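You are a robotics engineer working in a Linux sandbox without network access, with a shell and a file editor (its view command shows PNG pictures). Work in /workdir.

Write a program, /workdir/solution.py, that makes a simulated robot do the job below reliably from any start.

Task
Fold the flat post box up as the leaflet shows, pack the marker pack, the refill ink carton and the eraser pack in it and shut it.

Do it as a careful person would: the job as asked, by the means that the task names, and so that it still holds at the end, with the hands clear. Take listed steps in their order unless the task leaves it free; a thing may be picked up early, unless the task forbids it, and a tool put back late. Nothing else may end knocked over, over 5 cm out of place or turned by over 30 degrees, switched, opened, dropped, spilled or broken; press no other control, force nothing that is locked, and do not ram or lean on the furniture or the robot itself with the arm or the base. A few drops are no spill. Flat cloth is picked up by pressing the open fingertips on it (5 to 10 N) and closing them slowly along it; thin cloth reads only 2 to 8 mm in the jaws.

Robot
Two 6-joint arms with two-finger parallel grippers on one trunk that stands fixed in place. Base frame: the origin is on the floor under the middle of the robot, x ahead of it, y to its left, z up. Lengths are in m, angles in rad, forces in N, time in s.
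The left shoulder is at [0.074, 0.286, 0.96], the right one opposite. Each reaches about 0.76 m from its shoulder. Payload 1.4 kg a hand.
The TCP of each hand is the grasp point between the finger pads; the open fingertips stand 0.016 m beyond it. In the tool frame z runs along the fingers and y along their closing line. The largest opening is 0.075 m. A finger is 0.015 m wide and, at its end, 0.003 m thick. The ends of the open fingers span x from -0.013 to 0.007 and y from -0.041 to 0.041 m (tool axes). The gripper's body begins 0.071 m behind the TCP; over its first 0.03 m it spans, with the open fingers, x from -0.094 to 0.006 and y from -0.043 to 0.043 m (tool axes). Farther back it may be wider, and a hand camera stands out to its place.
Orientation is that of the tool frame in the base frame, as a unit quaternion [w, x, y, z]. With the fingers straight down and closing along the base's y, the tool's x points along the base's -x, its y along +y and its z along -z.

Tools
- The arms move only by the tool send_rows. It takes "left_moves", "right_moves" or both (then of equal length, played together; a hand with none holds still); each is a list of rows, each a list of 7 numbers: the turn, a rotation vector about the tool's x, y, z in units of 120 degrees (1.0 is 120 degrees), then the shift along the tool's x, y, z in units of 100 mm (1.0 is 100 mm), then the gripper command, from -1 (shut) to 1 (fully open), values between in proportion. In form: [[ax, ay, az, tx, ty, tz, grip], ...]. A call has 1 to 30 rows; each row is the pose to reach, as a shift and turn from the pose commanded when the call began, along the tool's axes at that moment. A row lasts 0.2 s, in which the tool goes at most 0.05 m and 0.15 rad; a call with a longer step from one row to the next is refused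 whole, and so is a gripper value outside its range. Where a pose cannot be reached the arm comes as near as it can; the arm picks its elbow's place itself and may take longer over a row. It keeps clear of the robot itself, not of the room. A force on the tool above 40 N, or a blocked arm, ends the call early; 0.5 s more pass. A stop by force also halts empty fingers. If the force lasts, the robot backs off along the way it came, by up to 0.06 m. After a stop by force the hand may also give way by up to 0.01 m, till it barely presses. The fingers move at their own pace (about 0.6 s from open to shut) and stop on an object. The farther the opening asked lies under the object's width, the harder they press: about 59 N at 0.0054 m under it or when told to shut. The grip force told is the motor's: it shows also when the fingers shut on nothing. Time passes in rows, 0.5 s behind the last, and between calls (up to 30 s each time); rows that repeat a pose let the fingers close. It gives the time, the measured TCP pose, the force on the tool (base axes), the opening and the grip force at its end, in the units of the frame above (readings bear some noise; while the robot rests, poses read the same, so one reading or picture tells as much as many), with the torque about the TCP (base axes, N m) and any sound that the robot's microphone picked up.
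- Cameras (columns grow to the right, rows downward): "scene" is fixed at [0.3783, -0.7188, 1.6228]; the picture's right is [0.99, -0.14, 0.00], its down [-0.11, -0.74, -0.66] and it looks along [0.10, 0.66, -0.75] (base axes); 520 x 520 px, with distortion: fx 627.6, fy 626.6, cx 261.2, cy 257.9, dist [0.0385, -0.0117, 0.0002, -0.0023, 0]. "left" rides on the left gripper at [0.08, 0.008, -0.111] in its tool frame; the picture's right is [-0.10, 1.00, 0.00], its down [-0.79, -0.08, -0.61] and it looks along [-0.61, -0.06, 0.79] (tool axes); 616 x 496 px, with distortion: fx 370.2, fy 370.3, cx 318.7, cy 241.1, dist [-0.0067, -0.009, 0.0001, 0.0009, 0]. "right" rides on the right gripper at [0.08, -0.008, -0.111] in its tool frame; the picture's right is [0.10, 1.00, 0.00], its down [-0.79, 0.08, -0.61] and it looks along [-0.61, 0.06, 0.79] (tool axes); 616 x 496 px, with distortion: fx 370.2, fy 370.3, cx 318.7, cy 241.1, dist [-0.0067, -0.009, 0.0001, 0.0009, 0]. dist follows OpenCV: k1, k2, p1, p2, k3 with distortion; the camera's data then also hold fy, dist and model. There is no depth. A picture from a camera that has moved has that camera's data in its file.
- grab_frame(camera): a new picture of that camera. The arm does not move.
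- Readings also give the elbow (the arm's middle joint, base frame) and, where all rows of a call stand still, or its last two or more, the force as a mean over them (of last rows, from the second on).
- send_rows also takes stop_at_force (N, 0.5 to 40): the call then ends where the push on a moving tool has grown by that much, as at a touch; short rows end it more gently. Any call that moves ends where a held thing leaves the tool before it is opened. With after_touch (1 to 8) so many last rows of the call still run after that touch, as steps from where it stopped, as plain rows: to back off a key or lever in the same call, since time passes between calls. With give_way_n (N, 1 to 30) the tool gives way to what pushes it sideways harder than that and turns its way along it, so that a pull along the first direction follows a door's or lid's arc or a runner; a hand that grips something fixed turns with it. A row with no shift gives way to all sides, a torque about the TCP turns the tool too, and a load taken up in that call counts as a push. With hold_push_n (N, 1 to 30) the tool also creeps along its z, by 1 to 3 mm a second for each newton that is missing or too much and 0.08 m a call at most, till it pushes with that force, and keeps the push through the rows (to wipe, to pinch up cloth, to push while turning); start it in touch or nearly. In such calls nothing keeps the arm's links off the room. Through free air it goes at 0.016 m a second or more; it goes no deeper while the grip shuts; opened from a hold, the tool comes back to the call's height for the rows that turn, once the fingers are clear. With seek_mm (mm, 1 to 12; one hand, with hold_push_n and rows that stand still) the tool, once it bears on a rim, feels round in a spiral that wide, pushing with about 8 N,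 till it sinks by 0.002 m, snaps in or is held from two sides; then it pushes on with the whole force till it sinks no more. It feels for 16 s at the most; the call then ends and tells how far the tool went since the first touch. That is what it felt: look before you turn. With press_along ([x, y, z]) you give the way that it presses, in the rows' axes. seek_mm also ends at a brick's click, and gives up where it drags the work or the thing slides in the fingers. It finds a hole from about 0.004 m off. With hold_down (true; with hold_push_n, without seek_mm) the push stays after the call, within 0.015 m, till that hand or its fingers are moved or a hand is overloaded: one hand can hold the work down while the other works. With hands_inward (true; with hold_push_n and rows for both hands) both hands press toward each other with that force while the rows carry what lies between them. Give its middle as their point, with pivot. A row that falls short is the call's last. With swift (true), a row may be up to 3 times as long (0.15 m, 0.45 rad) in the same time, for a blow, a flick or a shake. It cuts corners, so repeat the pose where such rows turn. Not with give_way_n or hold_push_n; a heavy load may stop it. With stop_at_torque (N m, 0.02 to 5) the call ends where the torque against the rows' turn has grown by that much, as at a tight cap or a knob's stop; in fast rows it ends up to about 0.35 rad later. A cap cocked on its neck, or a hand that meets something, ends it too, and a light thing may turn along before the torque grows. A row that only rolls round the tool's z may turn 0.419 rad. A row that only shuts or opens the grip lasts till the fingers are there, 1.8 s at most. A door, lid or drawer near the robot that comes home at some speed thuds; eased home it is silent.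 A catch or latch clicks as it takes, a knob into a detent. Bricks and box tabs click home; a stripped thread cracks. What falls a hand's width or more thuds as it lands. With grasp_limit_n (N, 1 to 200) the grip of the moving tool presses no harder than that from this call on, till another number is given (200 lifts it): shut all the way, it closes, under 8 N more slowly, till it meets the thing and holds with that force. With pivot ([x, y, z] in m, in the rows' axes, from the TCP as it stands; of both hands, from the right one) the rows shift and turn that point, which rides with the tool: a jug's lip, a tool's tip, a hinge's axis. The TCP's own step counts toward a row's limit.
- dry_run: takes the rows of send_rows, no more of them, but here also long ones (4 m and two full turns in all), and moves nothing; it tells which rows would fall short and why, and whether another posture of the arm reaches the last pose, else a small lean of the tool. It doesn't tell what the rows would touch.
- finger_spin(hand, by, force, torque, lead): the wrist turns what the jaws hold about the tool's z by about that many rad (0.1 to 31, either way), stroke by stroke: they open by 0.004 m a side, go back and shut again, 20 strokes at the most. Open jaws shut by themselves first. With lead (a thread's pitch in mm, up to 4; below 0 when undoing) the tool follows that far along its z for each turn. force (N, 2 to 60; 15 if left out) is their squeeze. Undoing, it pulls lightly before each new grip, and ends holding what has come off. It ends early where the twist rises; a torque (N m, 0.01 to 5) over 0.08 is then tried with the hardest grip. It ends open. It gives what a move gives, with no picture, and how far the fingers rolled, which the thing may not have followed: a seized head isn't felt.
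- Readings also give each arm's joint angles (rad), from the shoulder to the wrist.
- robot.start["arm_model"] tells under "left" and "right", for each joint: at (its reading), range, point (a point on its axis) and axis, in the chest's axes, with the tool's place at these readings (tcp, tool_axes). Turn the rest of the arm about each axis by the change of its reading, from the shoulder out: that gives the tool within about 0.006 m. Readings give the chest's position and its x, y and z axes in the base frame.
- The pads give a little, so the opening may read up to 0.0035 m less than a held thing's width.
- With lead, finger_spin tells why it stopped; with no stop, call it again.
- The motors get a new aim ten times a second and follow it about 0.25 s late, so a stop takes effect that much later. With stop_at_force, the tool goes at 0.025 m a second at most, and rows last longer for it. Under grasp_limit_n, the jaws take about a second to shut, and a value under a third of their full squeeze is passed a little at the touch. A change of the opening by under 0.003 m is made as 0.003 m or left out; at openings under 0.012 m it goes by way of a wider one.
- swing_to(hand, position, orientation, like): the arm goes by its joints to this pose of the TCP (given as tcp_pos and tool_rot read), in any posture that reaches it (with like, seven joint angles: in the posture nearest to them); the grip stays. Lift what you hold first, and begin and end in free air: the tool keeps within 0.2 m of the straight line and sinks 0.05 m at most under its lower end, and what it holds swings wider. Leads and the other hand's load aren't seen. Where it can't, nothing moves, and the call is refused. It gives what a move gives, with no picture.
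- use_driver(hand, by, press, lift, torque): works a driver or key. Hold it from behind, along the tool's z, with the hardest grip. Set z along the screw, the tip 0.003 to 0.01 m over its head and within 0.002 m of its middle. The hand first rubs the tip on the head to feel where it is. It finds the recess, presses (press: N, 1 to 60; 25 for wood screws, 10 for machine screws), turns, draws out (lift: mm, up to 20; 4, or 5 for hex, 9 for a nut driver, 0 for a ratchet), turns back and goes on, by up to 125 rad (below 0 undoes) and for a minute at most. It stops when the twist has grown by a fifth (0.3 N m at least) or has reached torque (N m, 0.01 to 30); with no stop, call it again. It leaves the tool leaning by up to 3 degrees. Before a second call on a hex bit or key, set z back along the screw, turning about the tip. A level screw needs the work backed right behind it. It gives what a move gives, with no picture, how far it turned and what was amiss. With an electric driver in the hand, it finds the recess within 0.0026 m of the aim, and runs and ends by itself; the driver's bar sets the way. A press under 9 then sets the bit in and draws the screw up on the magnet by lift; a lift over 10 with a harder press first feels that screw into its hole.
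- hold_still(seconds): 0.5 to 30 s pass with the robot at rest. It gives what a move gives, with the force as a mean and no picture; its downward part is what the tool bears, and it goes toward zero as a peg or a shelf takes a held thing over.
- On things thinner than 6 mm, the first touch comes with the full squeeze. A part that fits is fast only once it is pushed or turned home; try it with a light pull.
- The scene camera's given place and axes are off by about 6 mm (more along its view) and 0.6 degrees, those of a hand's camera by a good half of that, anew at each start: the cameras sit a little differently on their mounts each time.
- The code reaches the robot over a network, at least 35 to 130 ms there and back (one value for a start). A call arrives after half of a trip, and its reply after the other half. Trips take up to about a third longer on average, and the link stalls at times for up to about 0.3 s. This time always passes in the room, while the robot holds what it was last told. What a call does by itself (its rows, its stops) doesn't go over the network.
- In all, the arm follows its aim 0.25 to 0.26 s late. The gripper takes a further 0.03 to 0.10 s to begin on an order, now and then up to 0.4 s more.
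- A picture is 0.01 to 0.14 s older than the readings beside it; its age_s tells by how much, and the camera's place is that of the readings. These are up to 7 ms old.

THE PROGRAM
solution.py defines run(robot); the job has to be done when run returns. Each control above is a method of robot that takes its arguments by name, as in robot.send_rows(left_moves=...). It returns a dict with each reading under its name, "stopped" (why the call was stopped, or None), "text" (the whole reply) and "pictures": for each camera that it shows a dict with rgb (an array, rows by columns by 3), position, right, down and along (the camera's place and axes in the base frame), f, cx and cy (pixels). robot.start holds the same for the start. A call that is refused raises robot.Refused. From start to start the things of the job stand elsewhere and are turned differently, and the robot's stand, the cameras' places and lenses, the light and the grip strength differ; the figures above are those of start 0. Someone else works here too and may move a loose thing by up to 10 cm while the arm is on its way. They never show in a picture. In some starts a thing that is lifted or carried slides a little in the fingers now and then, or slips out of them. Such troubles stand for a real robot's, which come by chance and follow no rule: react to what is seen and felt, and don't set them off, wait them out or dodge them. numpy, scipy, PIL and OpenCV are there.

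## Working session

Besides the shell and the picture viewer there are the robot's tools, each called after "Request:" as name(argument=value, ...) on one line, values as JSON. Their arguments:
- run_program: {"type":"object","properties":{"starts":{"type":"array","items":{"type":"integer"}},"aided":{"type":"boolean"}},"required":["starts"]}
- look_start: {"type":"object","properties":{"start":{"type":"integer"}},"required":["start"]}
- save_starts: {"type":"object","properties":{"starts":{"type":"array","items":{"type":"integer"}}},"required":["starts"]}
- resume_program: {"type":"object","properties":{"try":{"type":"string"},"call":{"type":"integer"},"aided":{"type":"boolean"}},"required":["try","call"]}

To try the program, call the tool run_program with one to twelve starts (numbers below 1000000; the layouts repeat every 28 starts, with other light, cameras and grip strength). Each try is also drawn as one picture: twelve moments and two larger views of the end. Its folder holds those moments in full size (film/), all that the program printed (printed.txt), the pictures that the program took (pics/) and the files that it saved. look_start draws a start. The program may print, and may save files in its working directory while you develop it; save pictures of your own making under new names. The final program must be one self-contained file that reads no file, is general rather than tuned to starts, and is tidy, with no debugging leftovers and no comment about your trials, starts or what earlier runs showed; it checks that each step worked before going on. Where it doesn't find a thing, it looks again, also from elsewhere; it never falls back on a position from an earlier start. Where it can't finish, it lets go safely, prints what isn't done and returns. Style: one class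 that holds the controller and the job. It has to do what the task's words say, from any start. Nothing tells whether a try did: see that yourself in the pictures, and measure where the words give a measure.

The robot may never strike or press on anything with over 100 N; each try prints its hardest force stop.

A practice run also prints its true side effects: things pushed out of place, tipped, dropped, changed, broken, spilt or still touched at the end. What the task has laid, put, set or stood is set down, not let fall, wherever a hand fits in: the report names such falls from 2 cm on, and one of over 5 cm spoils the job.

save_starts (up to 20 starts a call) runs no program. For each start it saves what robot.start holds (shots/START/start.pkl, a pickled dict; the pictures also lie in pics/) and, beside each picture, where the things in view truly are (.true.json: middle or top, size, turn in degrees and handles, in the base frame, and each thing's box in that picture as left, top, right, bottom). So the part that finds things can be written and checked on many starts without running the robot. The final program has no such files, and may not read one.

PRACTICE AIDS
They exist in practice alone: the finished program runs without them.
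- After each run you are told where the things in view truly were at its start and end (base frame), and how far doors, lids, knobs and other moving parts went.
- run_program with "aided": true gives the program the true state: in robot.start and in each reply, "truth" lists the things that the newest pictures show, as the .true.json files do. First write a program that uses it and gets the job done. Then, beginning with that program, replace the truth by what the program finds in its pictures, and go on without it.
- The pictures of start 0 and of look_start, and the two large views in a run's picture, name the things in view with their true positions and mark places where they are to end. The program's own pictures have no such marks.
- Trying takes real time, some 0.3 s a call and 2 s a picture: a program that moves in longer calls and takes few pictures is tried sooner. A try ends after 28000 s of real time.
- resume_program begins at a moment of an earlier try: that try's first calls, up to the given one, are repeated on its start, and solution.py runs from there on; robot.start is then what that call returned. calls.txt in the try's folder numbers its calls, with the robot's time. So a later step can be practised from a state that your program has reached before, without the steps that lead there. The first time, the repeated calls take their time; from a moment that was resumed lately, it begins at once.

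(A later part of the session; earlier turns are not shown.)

```bash
cd /workdir && ls && wc -l src/*.py dev/*.py && cat src/a_geometry.py
```

```text
bak
dev
pics
runs
shots
solution.py
src
start0
v
   334 src/a_geometry.py
   247 src/a_paths.py
   255 src/b_control.py
   183 src/c_vision.py
   200 src/c_zplan.py
   221 src/d_fold.py
    92 dev/dbg.py
    20 dev/ed.py
    20 dev/feas.py
    21 dev/lib.py
    40 dev/mock.py
    46 dev/ortho.py
    14 dev/show.py
    15 dev/t2.py
     6 dev/t3.py
    12 dev/t4.py
     6 dev/t5.py
     6 dev/tail.py
     2 dev/x.py
    18 dev/y.py
    14 dev/y2.py
    17 dev/y_front.py
    16 dev/y_roll.py
  1805 total
"""Folds a flat post box, packs three goods in it and shuts it.

Lengths are in mm, hinge angles in degrees, joint angles in rad and forces in N. The box frame
has its origin on the table under the middle of the base: u runs toward the lid, v to the left.
"""
import re
from collections import namedtuple
from functools import partial
from itertools import product

import cv2
import numpy as np
from scipy.optimize import least_squares
from scipy.spatial.transform import Rotation

U, V, UP = np.eye(3)
TABLE = 740.0


# ---------------------------------------------------------------- rigid motions

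def unit(v):
    return v / np.linalg.norm(v, axis=-1, keepdims=True)


def dot(a, b):
    return (a * b).sum(-1)


def rot(axis, degrees=1.0):
    return cv2.Rodrigues(np.asarray(axis, float) * np.radians(degrees))[0]


def turn_of(R):
    """Rotation vector in degrees."""
    return np.degrees(Rotation.from_matrix(R[:3, :3]).as_rotvec())


def pose(R=np.eye(3), p=(0, 0, 0)):
    T = np.eye(4)
    T[:3, :3], T[:3, 3] = R, p
    return T


def inv(T):
    return pose(T[:3, :3].T, -T[:3, :3].T @ T[:3, 3])


def apply(T, points):
    return np.asarray(points, float) @ T[:3, :3].T + T[:3, 3]


def about(point, axis, degrees):
    """Turns round a line; degrees may be an array."""
    angle, X = np.radians(degrees)[..., None, None], np.zeros((4, 4))
    X[:3, :3] = [[0, -axis[2], axis[1]], [axis[2], 0, -axis[0]], [-axis[1], axis[0], 0]]
    X[:3, 3] = -X[:3, :3] @ point
    return np.eye(4) + np.sin(angle) * X + (1 - np.cos(angle)) * (X @ X)


def blend(A, B, share):
    return pose(A[:3, :3] @ rot(turn_of(inv(A) @ B), share), A[:3, 3] + (B - A)[:3, 3] * share)


def on_table(x, y, heading):
    T = about(UP, UP, heading)
    T[..., 0, 3], T[..., 1, 3], T[..., 2, 3] = x, y, TABLE
    return T


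def wrap(degrees):
    return (degrees + 180) % 360 - 180


# ---------------------------------------------------------------- the arms

SIDE = {"left": 1, "right": -1}
OTHER = {"left": "right", "right": "left"}
LOWEST = np.array([-2.58, -1.536, 0.035, -1.536, 0.035, -2.059])
HIGHEST = np.array([3.02, 2.059, 3.054, 1.536, 3.107, 2.059])
PARKED = np.array([-0.85, 0.15, 1.65, 1.2, 1.57, 0.0])
STIFFNESS = np.array([75, 75, 75, 36, 15, 11]) * 1000.0  # N mm / rad
DEAD_BAND = np.array([4.4, 16, 8.5, 10, 10.5, 7.5]) / 1000  # friction, as joint lag
DROOP = np.array([0, 2.5, 1, 0, 0, 0]) / 1000
OPEN = 75.0
TIP = 16.0  # the fingertips lie this far beyond the TCP
TOE, HEEL = 7.0, -6.0  # ends of the flat fingertip along the tool's x
FINGER = np.array([(-31, 0, -19), (HEEL, 0, TIP), (TOE, 0, TIP), (TOE, 2.7, TIP), (TOE, 7.5, -11),
                   (TOE, 21.7, -45)])  # outline as the hand's own camera sees it
FINGER_BALLS = np.array([(0, 0, 2, 14), (-15, 0, -24, 24), (-55, 0, -48, 26), (-8, 0, -52, 24),
                         (-84, 0, -52, 18)], float)
BODY_BALLS = np.array([(-20, 0, -82, 40), (-68, 0, -82, 40), (-44, 0, -122, 33), (-44, 0, -166, 40),
                       (85, 0, -120, 22), (35, 0, -115, 14)], float)
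LINK_RADII = np.array([38, 45, 42, 42, 48, 55, 45], float)
PLATFORM = np.array([(-20, 0, 878), (150, 400, 25)], float)  # middle and half size


def solve(hand, T, offsets=0.0):
    """Joint angles for tool poses, their distance from the limits, and points along the links."""
    s, x, z = SIDE[hand], T[..., :3, 0], T[..., :3, 2]
    base, upper, fore = np.array([60, 300 * s, 960.0]), 264.0, 252.24
    wrist = T[..., :3, 3] - 166.3 * z - 44 * x
    out = unit((wrist - base) * [1, 1, 0])

    def ray(angle):
        return out * np.sin(angle)[..., None] + UP * np.cos(angle)[..., None]

    pitch = np.arctan2(-z[..., 2], dot(z, out))
    far = dot(wrist - base, out) - 20 - 74 * np.cos(pitch)
    high = wrist[..., 2] - base[2] + 74 * np.sin(pitch)
    span = np.hypot(far, high)
    lift = np.arctan2(far, high) - np.arccos(
        np.clip((upper ** 2 + span ** 2 - fore ** 2) / (2 * upper * span), -1, 1))
    bend = np.arccos(np.clip((span ** 2 - upper ** 2 - fore ** 2) / (2 * upper * fore), -1, 1))
    slope = lift + bend + 0.24017 - np.pi / 2
    q = np.stack([-s * np.arctan2(out[..., 1], out[..., 0]), lift, bend + 0.24017, pitch - slope,
                  np.pi / 2 + s * np.arcsin(np.clip(dot(z, np.cross(UP, out)), -1, 1)),
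                  -s * np.arctan2(dot(np.cross(x, ray(pitch)), z), -dot(x, ray(pitch)))], -1)
    margin = np.minimum(np.minimum(q - offsets - LOWEST, HIGHEST - q + offsets).min(-1),
                        (upper + fore - 6 - span) / 180)
    elbow, joint = base + 20 * out + upper * ray(lift), wrist - 74 * ray(pitch + np.pi / 2)
    forearm = [joint + (elbow + 60 * ray(slope) - joint) * f for f in (0, 0.25, 0.5, 0.75)]
    links = [wrist + 60 * ray(pitch), *forearm, elbow, elbow - upper / 2 * ray(lift)]
    return q, margin, np.stack(links, -2)


def forward(hand, q):
    """Tool poses and Jacobians at these joint angles."""
    s, T, lines = SIDE[hand], np.eye(4), []
    places = [(60, 960), (80, 960), (80, 1224), (325, 1284), (399, 1284), (434.3, 1284)]
    angles = np.moveaxis(np.degrees(q) - [0, 0, 90, 0, 90, 0], -1, 0)
    for (x, z), axis, angle in zip(places, (-s * UP, V, V, V, s * UP, -s * U), angles):
        T = T @ about((x, 300 * s, z), axis, angle)
        lines.append([T @ (x, 300 * s, z, 1), T @ (*axis, 0)])
    points, axes = np.moveaxis(lines, 0, -2)[..., :3]
    T = T @ pose(rot(V, 90), (565.3, 300 * s, 1240))
    return T, np.swapaxes(np.concatenate([np.cross(axes, T[..., None, :3, 3] - points), axes], -1), -1, -2)


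def led(hand, T, force, offsets):
    """The poses that have to be commanded for the fingertips to exert these forces."""
    q = solve(hand, T)[0] - offsets
    return forward(hand, q + (force[..., None] * forward(hand, q)[1][..., :3, :]).sum(-2) / STIFFNESS)[0]


def arm_balls(hand, T, opening, offsets=0.0):
    """Joint margin and balls (x, y, z, radius) that cover the fingers, the hand and the arm."""
    _, margin, links = solve(hand, T, offsets)
    local = np.vstack([FINGER_BALLS, FINGER_BALLS, BODY_BALLS])
    jaw = np.repeat([0.5, -0.5, 0], [len(FINGER_BALLS), len(FINGER_BALLS), len(BODY_BALLS)])
    middles = local[:, :3] @ np.swapaxes(T[..., :3, :3], -1, -2) + T[..., None, :3, 3]
    middles = middles + np.multiply.outer(opening, jaw)[..., None] * T[..., None, :3, 1]
    middles = np.concatenate([middles, links], -2)
    radii = np.broadcast_to(np.r_[local[:, 3], LINK_RADII], middles.shape[:-1])
    return margin, np.concatenate([middles, radii[..., None]], -1)


def gap(a, b):
    """Smallest distance between two sets of balls."""
    p, q = a[..., :3], b[..., :3]
    squares = dot(p, p)[..., :, None] + dot(q, q)[..., None, :] - 2 * p @ np.swapaxes(q, -1, -2)
    return (np.sqrt(np.abs(squares)) - a[..., :, None, 3] - b[..., None, :, 3]).min((-1, -2), initial=1000)


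def stance(heading=0.0, pitch=0.0, lean=0.0):
    """Tool axes: fingers down and closing across the heading, then pointing ahead by pitch and
    to the left by lean."""
    return rot(UP, heading) @ rot(U, lean) @ rot(V, 180 - pitch)


def aim(R, point, opening, force=(0, 0, 0), at=None, lead=0.0):
    """A waypoint: the middle between the fingertips (or a spot that much nearer to their toes) is
    at the point and exerts the force, there or at another point."""
    T = pose(R, point - R @ [lead, 0, TIP])
    return T, np.r_[opening, force, np.cross((point if at is None else at) - T[:3, 3], force)]


def lowest(R):
    """Where the fingertip is lowest, between heel and toe."""
    return np.clip(-60 * R[2, 0], HEEL / 2, TOE)


def shifted(waypoint, shift=(0, 0, 0), opening=None):
    """The same waypoint moved along, without its force."""
    T, effort = waypoint
    return pose(p=shift) @ T, np.r_[effort[0] if opening is None else opening, np.zeros(6)]


# ---------------------------------------------------------------- the box

CARD = 2.8


def cut_blank():
    """Name -> parent, point on the hinge, hinge axis and flat outline of each panel."""
    def mirror(points):
        return [(u, -v) for u, v in points[::-1]]

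    def strip(parent, u, axis, *half):
        return parent, np.array([u, 0, CARD / 2]), axis, [*half, *mirror(half)]

    panels = {"base": strip(None, 0, V, (61.6, 91.5), (-61.6, 91.5)),
              "front": strip("base", -61.6, V, (-61.6, 92.8), (-109.6, 92.8)),
              "top": strip("front", -109.6, V, (-109.6, 89.2), (-116.5, 89.2)),
              "inner": strip("top", -116.5, V, (-116.5, 89.2), (-163.7, 86.3)),
              "back": strip("base", 61.6, -V, (109.6, 92), (61.6, 92)),
              "lid": strip("back", 109.6, -V, (222.8, 87.5), (109.6, 87.5)),
              "flap": strip("lid", 222.8, -V, (262.8, 71), (222.8, 82.5))}
    side = [(58.2, 91.5), (58.2, 139.8), (-58.3, 139.8), (-58.3, 91.5)]
    front_ear = [(-58.3, 94.6), (-58.3, 138.3), (-99.5, 138.3), (-119.3, 127.5), (-119.3, 94.6)]
    back_ear = [(113.5, 94.6), (113.5, 127.5), (94.5, 138.3), (58.2, 138.3), (58.2, 94.6)]
    wing = [(215.7, 87.5), (201, 127.6), (158, 127.6), (135, 114), (122, 103), (117.3, 95.5),
            (115.3, 87.5)]
    for which, s in SIDE.items():
        for name, parent, u, v, axis, outline in (
                ("side", "base", 0, 91.5, s * U, side),
                ("front ear", which + " side", -58.3, 91.5, V, front_ear),
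                ("back ear", which + " side", 58.2, 91.5, -V, back_ear),
                ("wing", "lid", 175, 86.8, s * U, wing)):
            panels[f"{which} {name}"] = (parent, np.array([u, v * s, CARD / 2]), axis,
                                         outline if s > 0 else mirror(outline))
    return panels


PANELS = cut_blank()
NAMES = list(PANELS)
HINGES = NAMES[1:]


def carries(hinge, panel):
    return panel is not None and (panel == hinge or carries(hinge, PANELS[panel][0]))


CARRIED = np.array([[carries(hinge, panel) for hinge in HINGES] for panel in NAMES])


def sample_edges():
    """Rows of panel number, u, v, outward direction and 'is a cut' along all edges of the blank."""
    def ring(points):
        return list(zip(points, points[1:] + points[:1]))

    edges = []
    for name, (_, _, _, outline) in PANELS.items():
        creases = [PANELS[h][1:3] for h in HINGES if name in (h, PANELS[h][0])]
        for a, b in ring(outline):
            cut = not any(max(abs(np.cross([*end, 0] - point, axis)[2]) for end in (a, b)) < 1
                          for point, axis in creases)
            if name == "inner" and cut and a[0] == b[0]:
                edges += [(name, (a[0] - tab, v), (a[0] - tab, w), True) for v, w, tab in (
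                    (86, 68, 0), (65, 35, 2.7), (32, -32, 0), (-35, -65, 2.7), (-68, -86, 0))]
            else:
                edges.append((name, a, b, cut))
    for v, w in ((32, 68.7), (-68.7, -32)):
        slot = [(-58.3, v), (-58.3, w), (-53.3, w), (-53.3, v)]
        edges += [("base", a, b, True) for a, b in ring(slot)]
    rows = []
    for name, a, b, cut in edges:
        way = np.subtract(b, a)
        count = max(1, int(np.linalg.norm(way) / 4))
        rows += [(NAMES.index(name), *(a + way * f), unit(way)[1], -unit(way)[0], cut)
                 for f in (np.arange(count) + 0.5) / count]
    return np.array(rows)


EDGES = sample_edges()


def panel_poses(angles):
    """Poses of all panels in the box frame."""
    poses = {"base": np.eye(4)}
    for name, angle in zip(HINGES, angles):
        parent, point, axis, _ = PANELS[name]
        poses[name] = poses[parent] @ about(point, axis, angle)
    return np.array(list(poses.values()))


def visible_cuts(poses, eye):
    """Points on the cut edges that the eye sees, the edges' directions, the outward directions
    and the panel numbers."""
    rows = EDGES[EDGES[:, 5] > 0]
    panel = rows[:, 0].astype(int)
    eyes = np.array([apply(inv(T), eye) for T in poses])
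    face = np.where(eyes[panel, 2] > CARD / 2, CARD, 0)
    points = np.einsum("nij,nj->ni", poses[panel, :3], np.c_[rows[:, 1:3], face, np.ones(len(rows))])
    outward = np.einsum("nij,nj->ni", poses[panel, :3, :2], rows[:, 3:5])
    seen = np.ones(len(rows), bool)
    for i, name in enumerate(NAMES):
        local, corners = apply(inv(poses[i]), points), np.array(PANELS[name][3], float)
        normals = unit(np.roll(corners, -1, 0) - corners)[:, ::-1] * [1, -1]
        for z in (0, CARD):
            share = (z - local[:, 2]) / (eyes[i, 2] - local[:, 2] + 1e-9)
            hit = local[:, :2] + share[:, None] * (eyes[i, :2] - local[:, :2])
            inside = (hit @ normals.T - dot(corners, normals)).max(1) < 0.5
            seen &= ~(inside & (share > 0.004) & (share < 1) & (panel != i))
    along = np.cross(poses[panel, :3, 2], outward)
    return points[seen], along[seen], outward[seen], panel[seen]


# ---------------------------------------------------------------- pictures

def told_pose(picture):
    a, _, b = np.linalg.svd(np.column_stack([picture[k] for k in ("right", "down", "along")]))
    return pose(a @ b, np.array(picture["position"]) * 1000)


def project(picture, camera, points):
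    """Pixels of points; far outside the picture for points that the camera can't see."""
    local = apply(inv(camera), points)
    depth = np.maximum(local[..., 2], 1)
    x, y = local[..., 0] / depth + 100 * (depth < 20), local[..., 1] / depth
    k1, k2, p1, p2, _ = picture["dist"]
    r2 = np.minimum(x * x + y * y, 2)
    gain = 1 + k1 * r2 + k2 * r2 * r2 + 2 * np.clip(p1 * y + p2 * x, -0.1, 0.1)
    return np.stack([(x * gain + p2 * r2) * picture["f"] + picture["cx"],
                     (y * gain + p1 * r2) * picture["fy"] + picture["cy"]], -1)


def sample(image, pixels):
    """Values of an image at a grid of pixels; zero outside."""
    return cv2.remap(image, np.clip(pixels, -9, 9999).astype("f4"), None, cv2.INTER_LINEAR)


def edge_normals(picture, camera, points, along):
    pixels = project(picture, camera, points)
    return pixels, unit(project(picture, camera, points + along) - pixels + 1e-9)[:, ::-1] * [1, -1]


def edge_strength(inside, outside):
    """How much two sets of features (see BoxPacker.features) look like the rim of a card face."""
    step = np.linalg.norm(inside[..., :3] - outside[..., :3], axis=-1)
    weight = np.minimum(inside[..., 4], outside[..., 4])
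    return step * weight * (1 - 0.5 * outside[..., 3] * (outside[..., 0] > inside[..., 0]))
```

```bash
cd /workdir && cat src/a_paths.py
```

```text
# ---------------------------------------------------------------- strokes of the hands
# Each function gives named lists of waypoints in the box frame for tool axes R.

# One way to do a step; holds are the ways in which the other hand may keep the blank still meanwhile,
# and sequels those in which it may finish the step while the first hand stays where its strokes end.
Way = namedtuple("Way", "name hand strokes keys cost holds sequels")
Hold = namedtuple("Hold", "point R force opening shut", defaults=(0, 0))
HOVER = 55.0
LAST = {"front": "inner", "back": "flap"}  # the panels that end these two chains
PRISE = {"left side": 16, "right side": 16, "front": 12, "back": 9}  # the push that lifts a flat edge
COUNTER = 0.3  # share of a push that the holding hand leans against
PACE = {"prise": 4, "enter": 4, "hold": 9, "bend": 8, "roll": 8, "stand": 8, "press": 4, "release": 16}  # mm a row
PRESSING = [stance(heading, pitch, lean) for heading in range(0, 360, 30)
            for pitch, lean in ((0, 0), (30, 0), (0, 30), (0, -30), (25, 30), (25, -30))]


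def press_holds(points, force):
    return [Hold((*point[:2], CARD), R, force, 0) for point in points for R in PRESSING]


def grip_holds(points, force, heading=0):
    return [Hold(point, stance(heading + flip, pitch), force, 36)
            for point in points for flip in (0, 180) for pitch in (-25, 0, 20, 40)]


FRONT_GRIPS = grip_holds([(-58, v, 28) for v in (-55, 0, 55)], 8, 90)
RIM_PRESSES = [Hold((-55.5, v, 53), rot(V, -35) @ stance(heading, pitch), 15, 8, 8)  # clear of the closing lid
               for v in (-40, 0, 40) for heading in (90, -90) for pitch in (0, 15, 30)]
BASE_PRESSES = [hold for hold in press_holds([(20, v) for v in (-30, 0, 30)], 25)  # clear of the upright lid
                if ((BODY_BALLS[:, :3] - TIP * UP) @ hold.R[0] + BODY_BALLS[:, 3]).max() < 50]


def key_poses(strokes):
    """A few of the poses that the strokes pass through, with the forces and the openings there."""
    path = sum(strokes.values(), [])
    keys = [shifted(path[0], UP * HOVER)]
    for T, effort in path:
        if all(np.abs(T - key)[:3].max(0) @ [40, 40, 40, 1] + 3 * np.abs(effort - other)[1:4].max() > 22 for key, other in keys):
            keys.append((T, effort))
    poses, efforts = map(np.array, zip(*keys))
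    return poses, efforts[:, 1:4], efforts[:, 0]


def hinge_line(name, along):
    """A point on the hinge of a flat panel, the hinge's axis, the way out and how far the edge is."""
    _, point, axis, _ = PANELS[name]
    out, outline = np.cross(UP, axis), PANELS[LAST.get(name, name)][3]
    return point + along * np.abs(axis), axis, out, dot(outline - point[:2], out[:2]).max()


def holding(point, R, force, opening, shut):
    """Takes a standing wall between the fingers, or sets their tips on the card, and presses down."""
    def at(height, opening, force=0):
        return aim(R, point + height * UP, opening, -UP * force, lead=lowest(R))

    return {"hold": [at(3, opening), at(3, shut)] + [at(0, shut)] * (3 if opening > shut else 1) + [at(0, shut, force)],
            "release": [at(0, shut), at(2, opening), at(4, opening), at(6, opening), shifted(at(6, opening), -60 * R[:, 2])]}


def swinging(which, end, R, now, over=163):
    """Pinches an ear and turns it round its corner, nearly up to its side."""
    away, inward, start = (-U if end == "front" else U), -SIDE[which] * V, max(now, 26)

    def turned(angle, opening, height=31):
        Q, turn = (rot(np.cross(away, inward), a) for a in (angle, max(angle, start)))
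        return aim(turn @ R, 58.3 * away - 91.5 * inward + Q @ away * 46 + height * UP, opening, lead=lowest(R))

    return {"grip": [turned(now + 3, 60), turned(start, 16), turned(start, 0), turned(start, 0)],
            "swing": [turned(angle, 0) for angle in np.linspace(start, over, 12)] + [turned(over, 0)],
            "release": [turned(angle, 0) for angle in np.linspace(over, 90, 5)]
            + [turned(90, 24), turned(90, 24), turned(90, 24, 75)]}


def folded(name, **angles):
    """Pose of a panel when the hinges have these angles."""
    return panel_poses([angles.get(hinge, 0) for hinge in HINGES])[NAMES.index(name)]


def with_finger(R, side, point, opening, force=(0, 0, 0)):
    """A waypoint with the tip of the finger that lies toward that side at the point."""
    across = R[:, 1] * np.sign(R[:, 1] @ side)
    return aim(R, point - across * opening / 2, opening, force, np.asarray(point), lowest(R))


def at_edge(name, along, R, angle, lean, force=(0, 0, 0), drop=0.0, outside=0.0):
    """A waypoint with a finger's pad at the free edge of a panel, its tip lower by drop."""
    hinge, axis, out, length = hinge_line(name, along)
    point = hinge + rot(axis, angle) @ (out * length - UP * CARD / 2) - drop * rot(axis, max(angle, 80)) @ out
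    return with_finger(rot(axis, -np.interp(angle, (30, 90), (lean, 0))) @ R, out, point + out * outside,
                       np.interp(angle, (30, 90), (44, 34)), force)


def landing(name, along, R, lean, push):
    """A fingertip slides along the table against the edge of a panel that lies flat."""
    out = hinge_line(name, along)[2]
    return [at_edge(name, along, R, 0, lean, drop=-5, outside=7), at_edge(name, along, R, 0, lean, -4 * UP, outside=7),
            at_edge(name, along, R, 0, lean, -(4 + push / 4) * UP - push * out)]


def bending(name, along, R, now):
    """A finger's pad lifts the edge of a side, gets behind it and bends it so far over that it
    springs back to upright."""
    _, axis, out, length = hinge_line(name, along)
    gap, at = length * np.sin(np.radians(np.clip(now, 0, 90))), partial(at_edge, name, along, R, lean=16)

    def behind(angle, force=5.0):
        way = rot(axis, angle) @ (UP - out * np.interp(angle, (10, 30, 90), (2, 1, 0.15)))
        return at(angle, force=way * force, drop=np.interp(angle, (35, 65, 95, 130), (min(gap, 15), 15, 15, 12)))

    return {"enter": landing(name, along, R, 16, 12) if gap < 16 else [
                at(now, drop=-5, outside=14), at(now, drop=15, outside=14), at(now, drop=15)],
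            "bend": [behind(angle) for angle in (30, 50, 70, 90, 110, 128, 145, 158) if angle > now + 4],
            "release": [behind(133, 2.5), behind(108, 1), at(78, drop=10, outside=4), shifted(at(78, outside=4), 40 * UP)]}


def rolling(along, R, front, now):
    """The back of one finger pushes the upper half of the front wall over and down; the other
    finger backs the wall, and the jaws squeeze both halves together."""
    def behind(front, over, opening, force=0, shift=(0, 0, 0)):
        point = apply(chained("inner", front, 0.6 * over, 0.4 * over), (-144, along, 0))
        return with_finger(R, U, point + shift, opening, rot(V, front + 0.8 * over) @ UP * force)

    def backing(u, z, opening, force):
        return with_finger(rot(V, -33) @ R, -U, (u, along, z), opening, force * U)

    if now > 80:
        enter = [backing(-112, 26, OPEN, 0), backing(-85, 30, OPEN, 2), backing(-63, 37, OPEN, 7), backing(-63, 37, 36, 7)]
    else:
        enter = [behind(front, now, 60, shift=(-30, 0, 0)), behind(front, now, 60, shift=(-8, 0, 0)),
                 behind(70, now + 8, 60, 3, (-4, 0, 0))]
        enter += [behind(90, over, 66, 7) for over in (20, 45, 70, 95) if over > now + 15]
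    return {"roll": enter + [behind(90, 118, 36 if now > 80 else 56, 9), behind(90, 135, 28, 9), behind(90, 160, 17, 6)]
            + [aim(R, np.array([-58, along, 22]), 0, -3 * UP, lead=lowest(R))] * 3}


def pinched(name, along, R, first, second, angle, force=(0, 0, 0), opening=0):
    """A waypoint with the last panel of a chain between the fingers."""
    hinge, _, out, _ = hinge_line(name, along)
    T = chained(name, first, second, angle)
    tilt = Rotation.align_vectors([T[:3, 2]], [-out])[0].as_matrix()
    return aim(tilt @ R, apply(T, hinge + 24 * out), opening, force, lead=lowest(R))


def pinching(name, along, R, first, second, now):
    """Brings one finger under the last panel of a chain, and pinches it."""
    hinge, _, out, length = hinge_line(name, along)
    slope = now + (first + second) * ("wing" not in name)
    angle = now - slope + np.interp(slope, (0, 70, 125), (42, 70, 125))
    shut = [pinched(name, along, R, first, second, angle, opening=opening) for opening in (14, 0, 0)]

    def under(far):
        u, v, z = apply(chained(name, first, second, now), hinge + far * out - 13 * UP)
        return with_finger(shut[0][0][:3, :3], out, (u, v, max(z, 0)), 44, -3 * UP * (z < 0))

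    return [under(length + 20), under(length - 6)] + shut


def withdrawing(rest):
    return [rest] + [shifted(rest, -far * rest[0][:3, 2], 36) for far in (0, 4, 60)]


def erecting(along, R, *now):
    """Pulls the front wall upright by its inner half."""
    def held(front, over, force=0):
        return pinched("inner", along, R, front, over / 2, over / 2, rot(V, front) @ (UP - 0.6 * U) * force)

    return {"grip": pinching("inner", along, R, *now), "bend": [held(25, 30, 5), held(60, 15, 5), held(88, 6, 6)],
            "release": withdrawing(held(50, 25))}


def lifting(along, R, *now):
    """Pulls the lid up taut by its flap, which bends the crease of the back wall, then turns the flap in."""
    def held(back, lid, flap, pull=0, press=0):
        return pinched("flap", along, R, back, lid, flap, rot(-V, back + lid) @ U * pull - press * UP)

    return {"grip": pinching("flap", along, R, *now),
            "raise": [held(18, 30, 0, 2), held(22, 50, 0, 5), held(58, 17, 0, 8), held(58, 17, 0, 8)],
            "turn": [held(40, 20, 0), held(10, 12, 60, press=3), held(0, 0, 112, press=5), held(0, 0, 112, press=5)],
            "release": withdrawing(held(5, 7, 60))}


def pulling(name, along, R, back, lid, now):
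    """Pinches a wing of the raised lid and turns it up while it lays the lid down. Then
    one fingertip stands on the lid, and the other closes on the panel and presses it nearly flat."""
    hinge, axis, out, _ = hinge_line(name, along)

    def standing(angle, force, height=0):
        span, rise = 58 - 32 * np.cos(np.radians(183 - angle)), 32 * np.sin(np.radians(183 - angle)) - 2.2
        return with_finger(rot(axis, np.degrees(np.arctan2(rise, span))) @ R, -out, hinge - 58 * out + UP * (CARD / 2 + height),
                           np.hypot(span, rise), -force * UP - 3.5 * out * (height < 10))

    return {"grip": pinching(name, along, R, back, lid, now),
            "pull": [pinched(name, along, R, back * share, lid * share, max(angle, now), -force * UP)
                     for share, angle, force in ((0.7, 65, 3), (0.35, 85, 5), (0, 112, 5))],
            "bend": [standing(75, 1, 7)],
            "stand": [standing(75, 5), standing(75, 23)],
            "press": [standing(angle, 23) for angle in (100, 120, 135, 150, 170, 170, 170)],
            "release": [standing(140, 14), standing(80, 4), standing(80, 0, 65)]}


def shutting(along, R, back, lid):
    """The shut fingers lift the lid by its front corner, then push low on it, so that the back wall
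    stands up before the lid comes down. From half way on they sink straight down, or the box would slide."""
    def at(back, lid, far, force=0.0, drag=0.3, shift=(0, 0, 0)):
        Q = rot(V, np.interp(back + lid, (110, 145), (35, 24))) @ R
        u, v, z = apply(folded("lid", back=back, lid=lid), (109.6 + far, along, 0)) + shift
        return aim(Q, np.array([u, v, max(z, 2)]), 0, rot(-V, back + lid) @ (UP + U * drag) * force, lead=lowest(Q))

    if back + lid < 65:
        strokes = {"enter": [at(back, lid, 113, shift=(40, 0, 10)), at(back, lid, 113, shift=(26, 0, -16)),
                             at(back, lid, 113, 1, -0.5, (-4, 0, -16))],
                   "raise": [at(max(back, 35), max(lid, 25), 85, 2), at(65, max(lid, 22), 38, 3)]}
    else:
        strokes = {"enter": [at(back, lid, 30, shift=(45, 0, 20)), at(back, lid, 22, shift=(14, 0, 0))],
                   "raise": [at(80, lid, 22, 4)]}
    return {**strokes, "bend": [at(90, max(lid, 28), 36, 6), at(90, max(lid, 45), 38, 7)],
            "slide": [at(90, max(lid, 45), 50, 4), at(90, max(lid, 47), 64, 3)], "sink": [at(90, 90, 42, 15, 0)]}


def tucking(along, R):
    """The back of the shut fingers pushes the flap in, past the front wall."""
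    def at(u, z, force=0.0):
        return aim(R, np.array([u, along, z]), 0, force * U, lead=lowest(R))

    return {"enter": [at(-110, 85), at(-104, 66)], "push": [at(-76, 66, 1), at(-62, 64, 3), at(-55, 62, 5)],
            "follow": [at(-55, 58, 5)], "release": [at(-70, 66), at(-100, 110)]}


def pressing(along, R):
    """The shut fingers press on the top of the doubled front wall."""
    def at(height, force=0):
        return aim(R, np.array([-57.5, along, 52 + height]), 0, -force * UP, lead=lowest(R))

    return {"press": [at(12), at(0, 4), at(0, 12), at(0, 12)], "seat": [at(0, 19), at(0, 19)], "release": [at(3), at(50)]}


def chained(name, first, second, angle):
    """Pose of a panel that hangs on two others, for the angles of the three hinges."""
    parent = PANELS[name][0]
    return folded(name, **{PANELS[parent][0]: first, parent: second, name: angle})


def way_of(name, hand, strokes, cost=0.0, holds=(), sequels=()):
    return Way(name, hand, strokes, key_poses(strokes), cost, holds, sequels)
```

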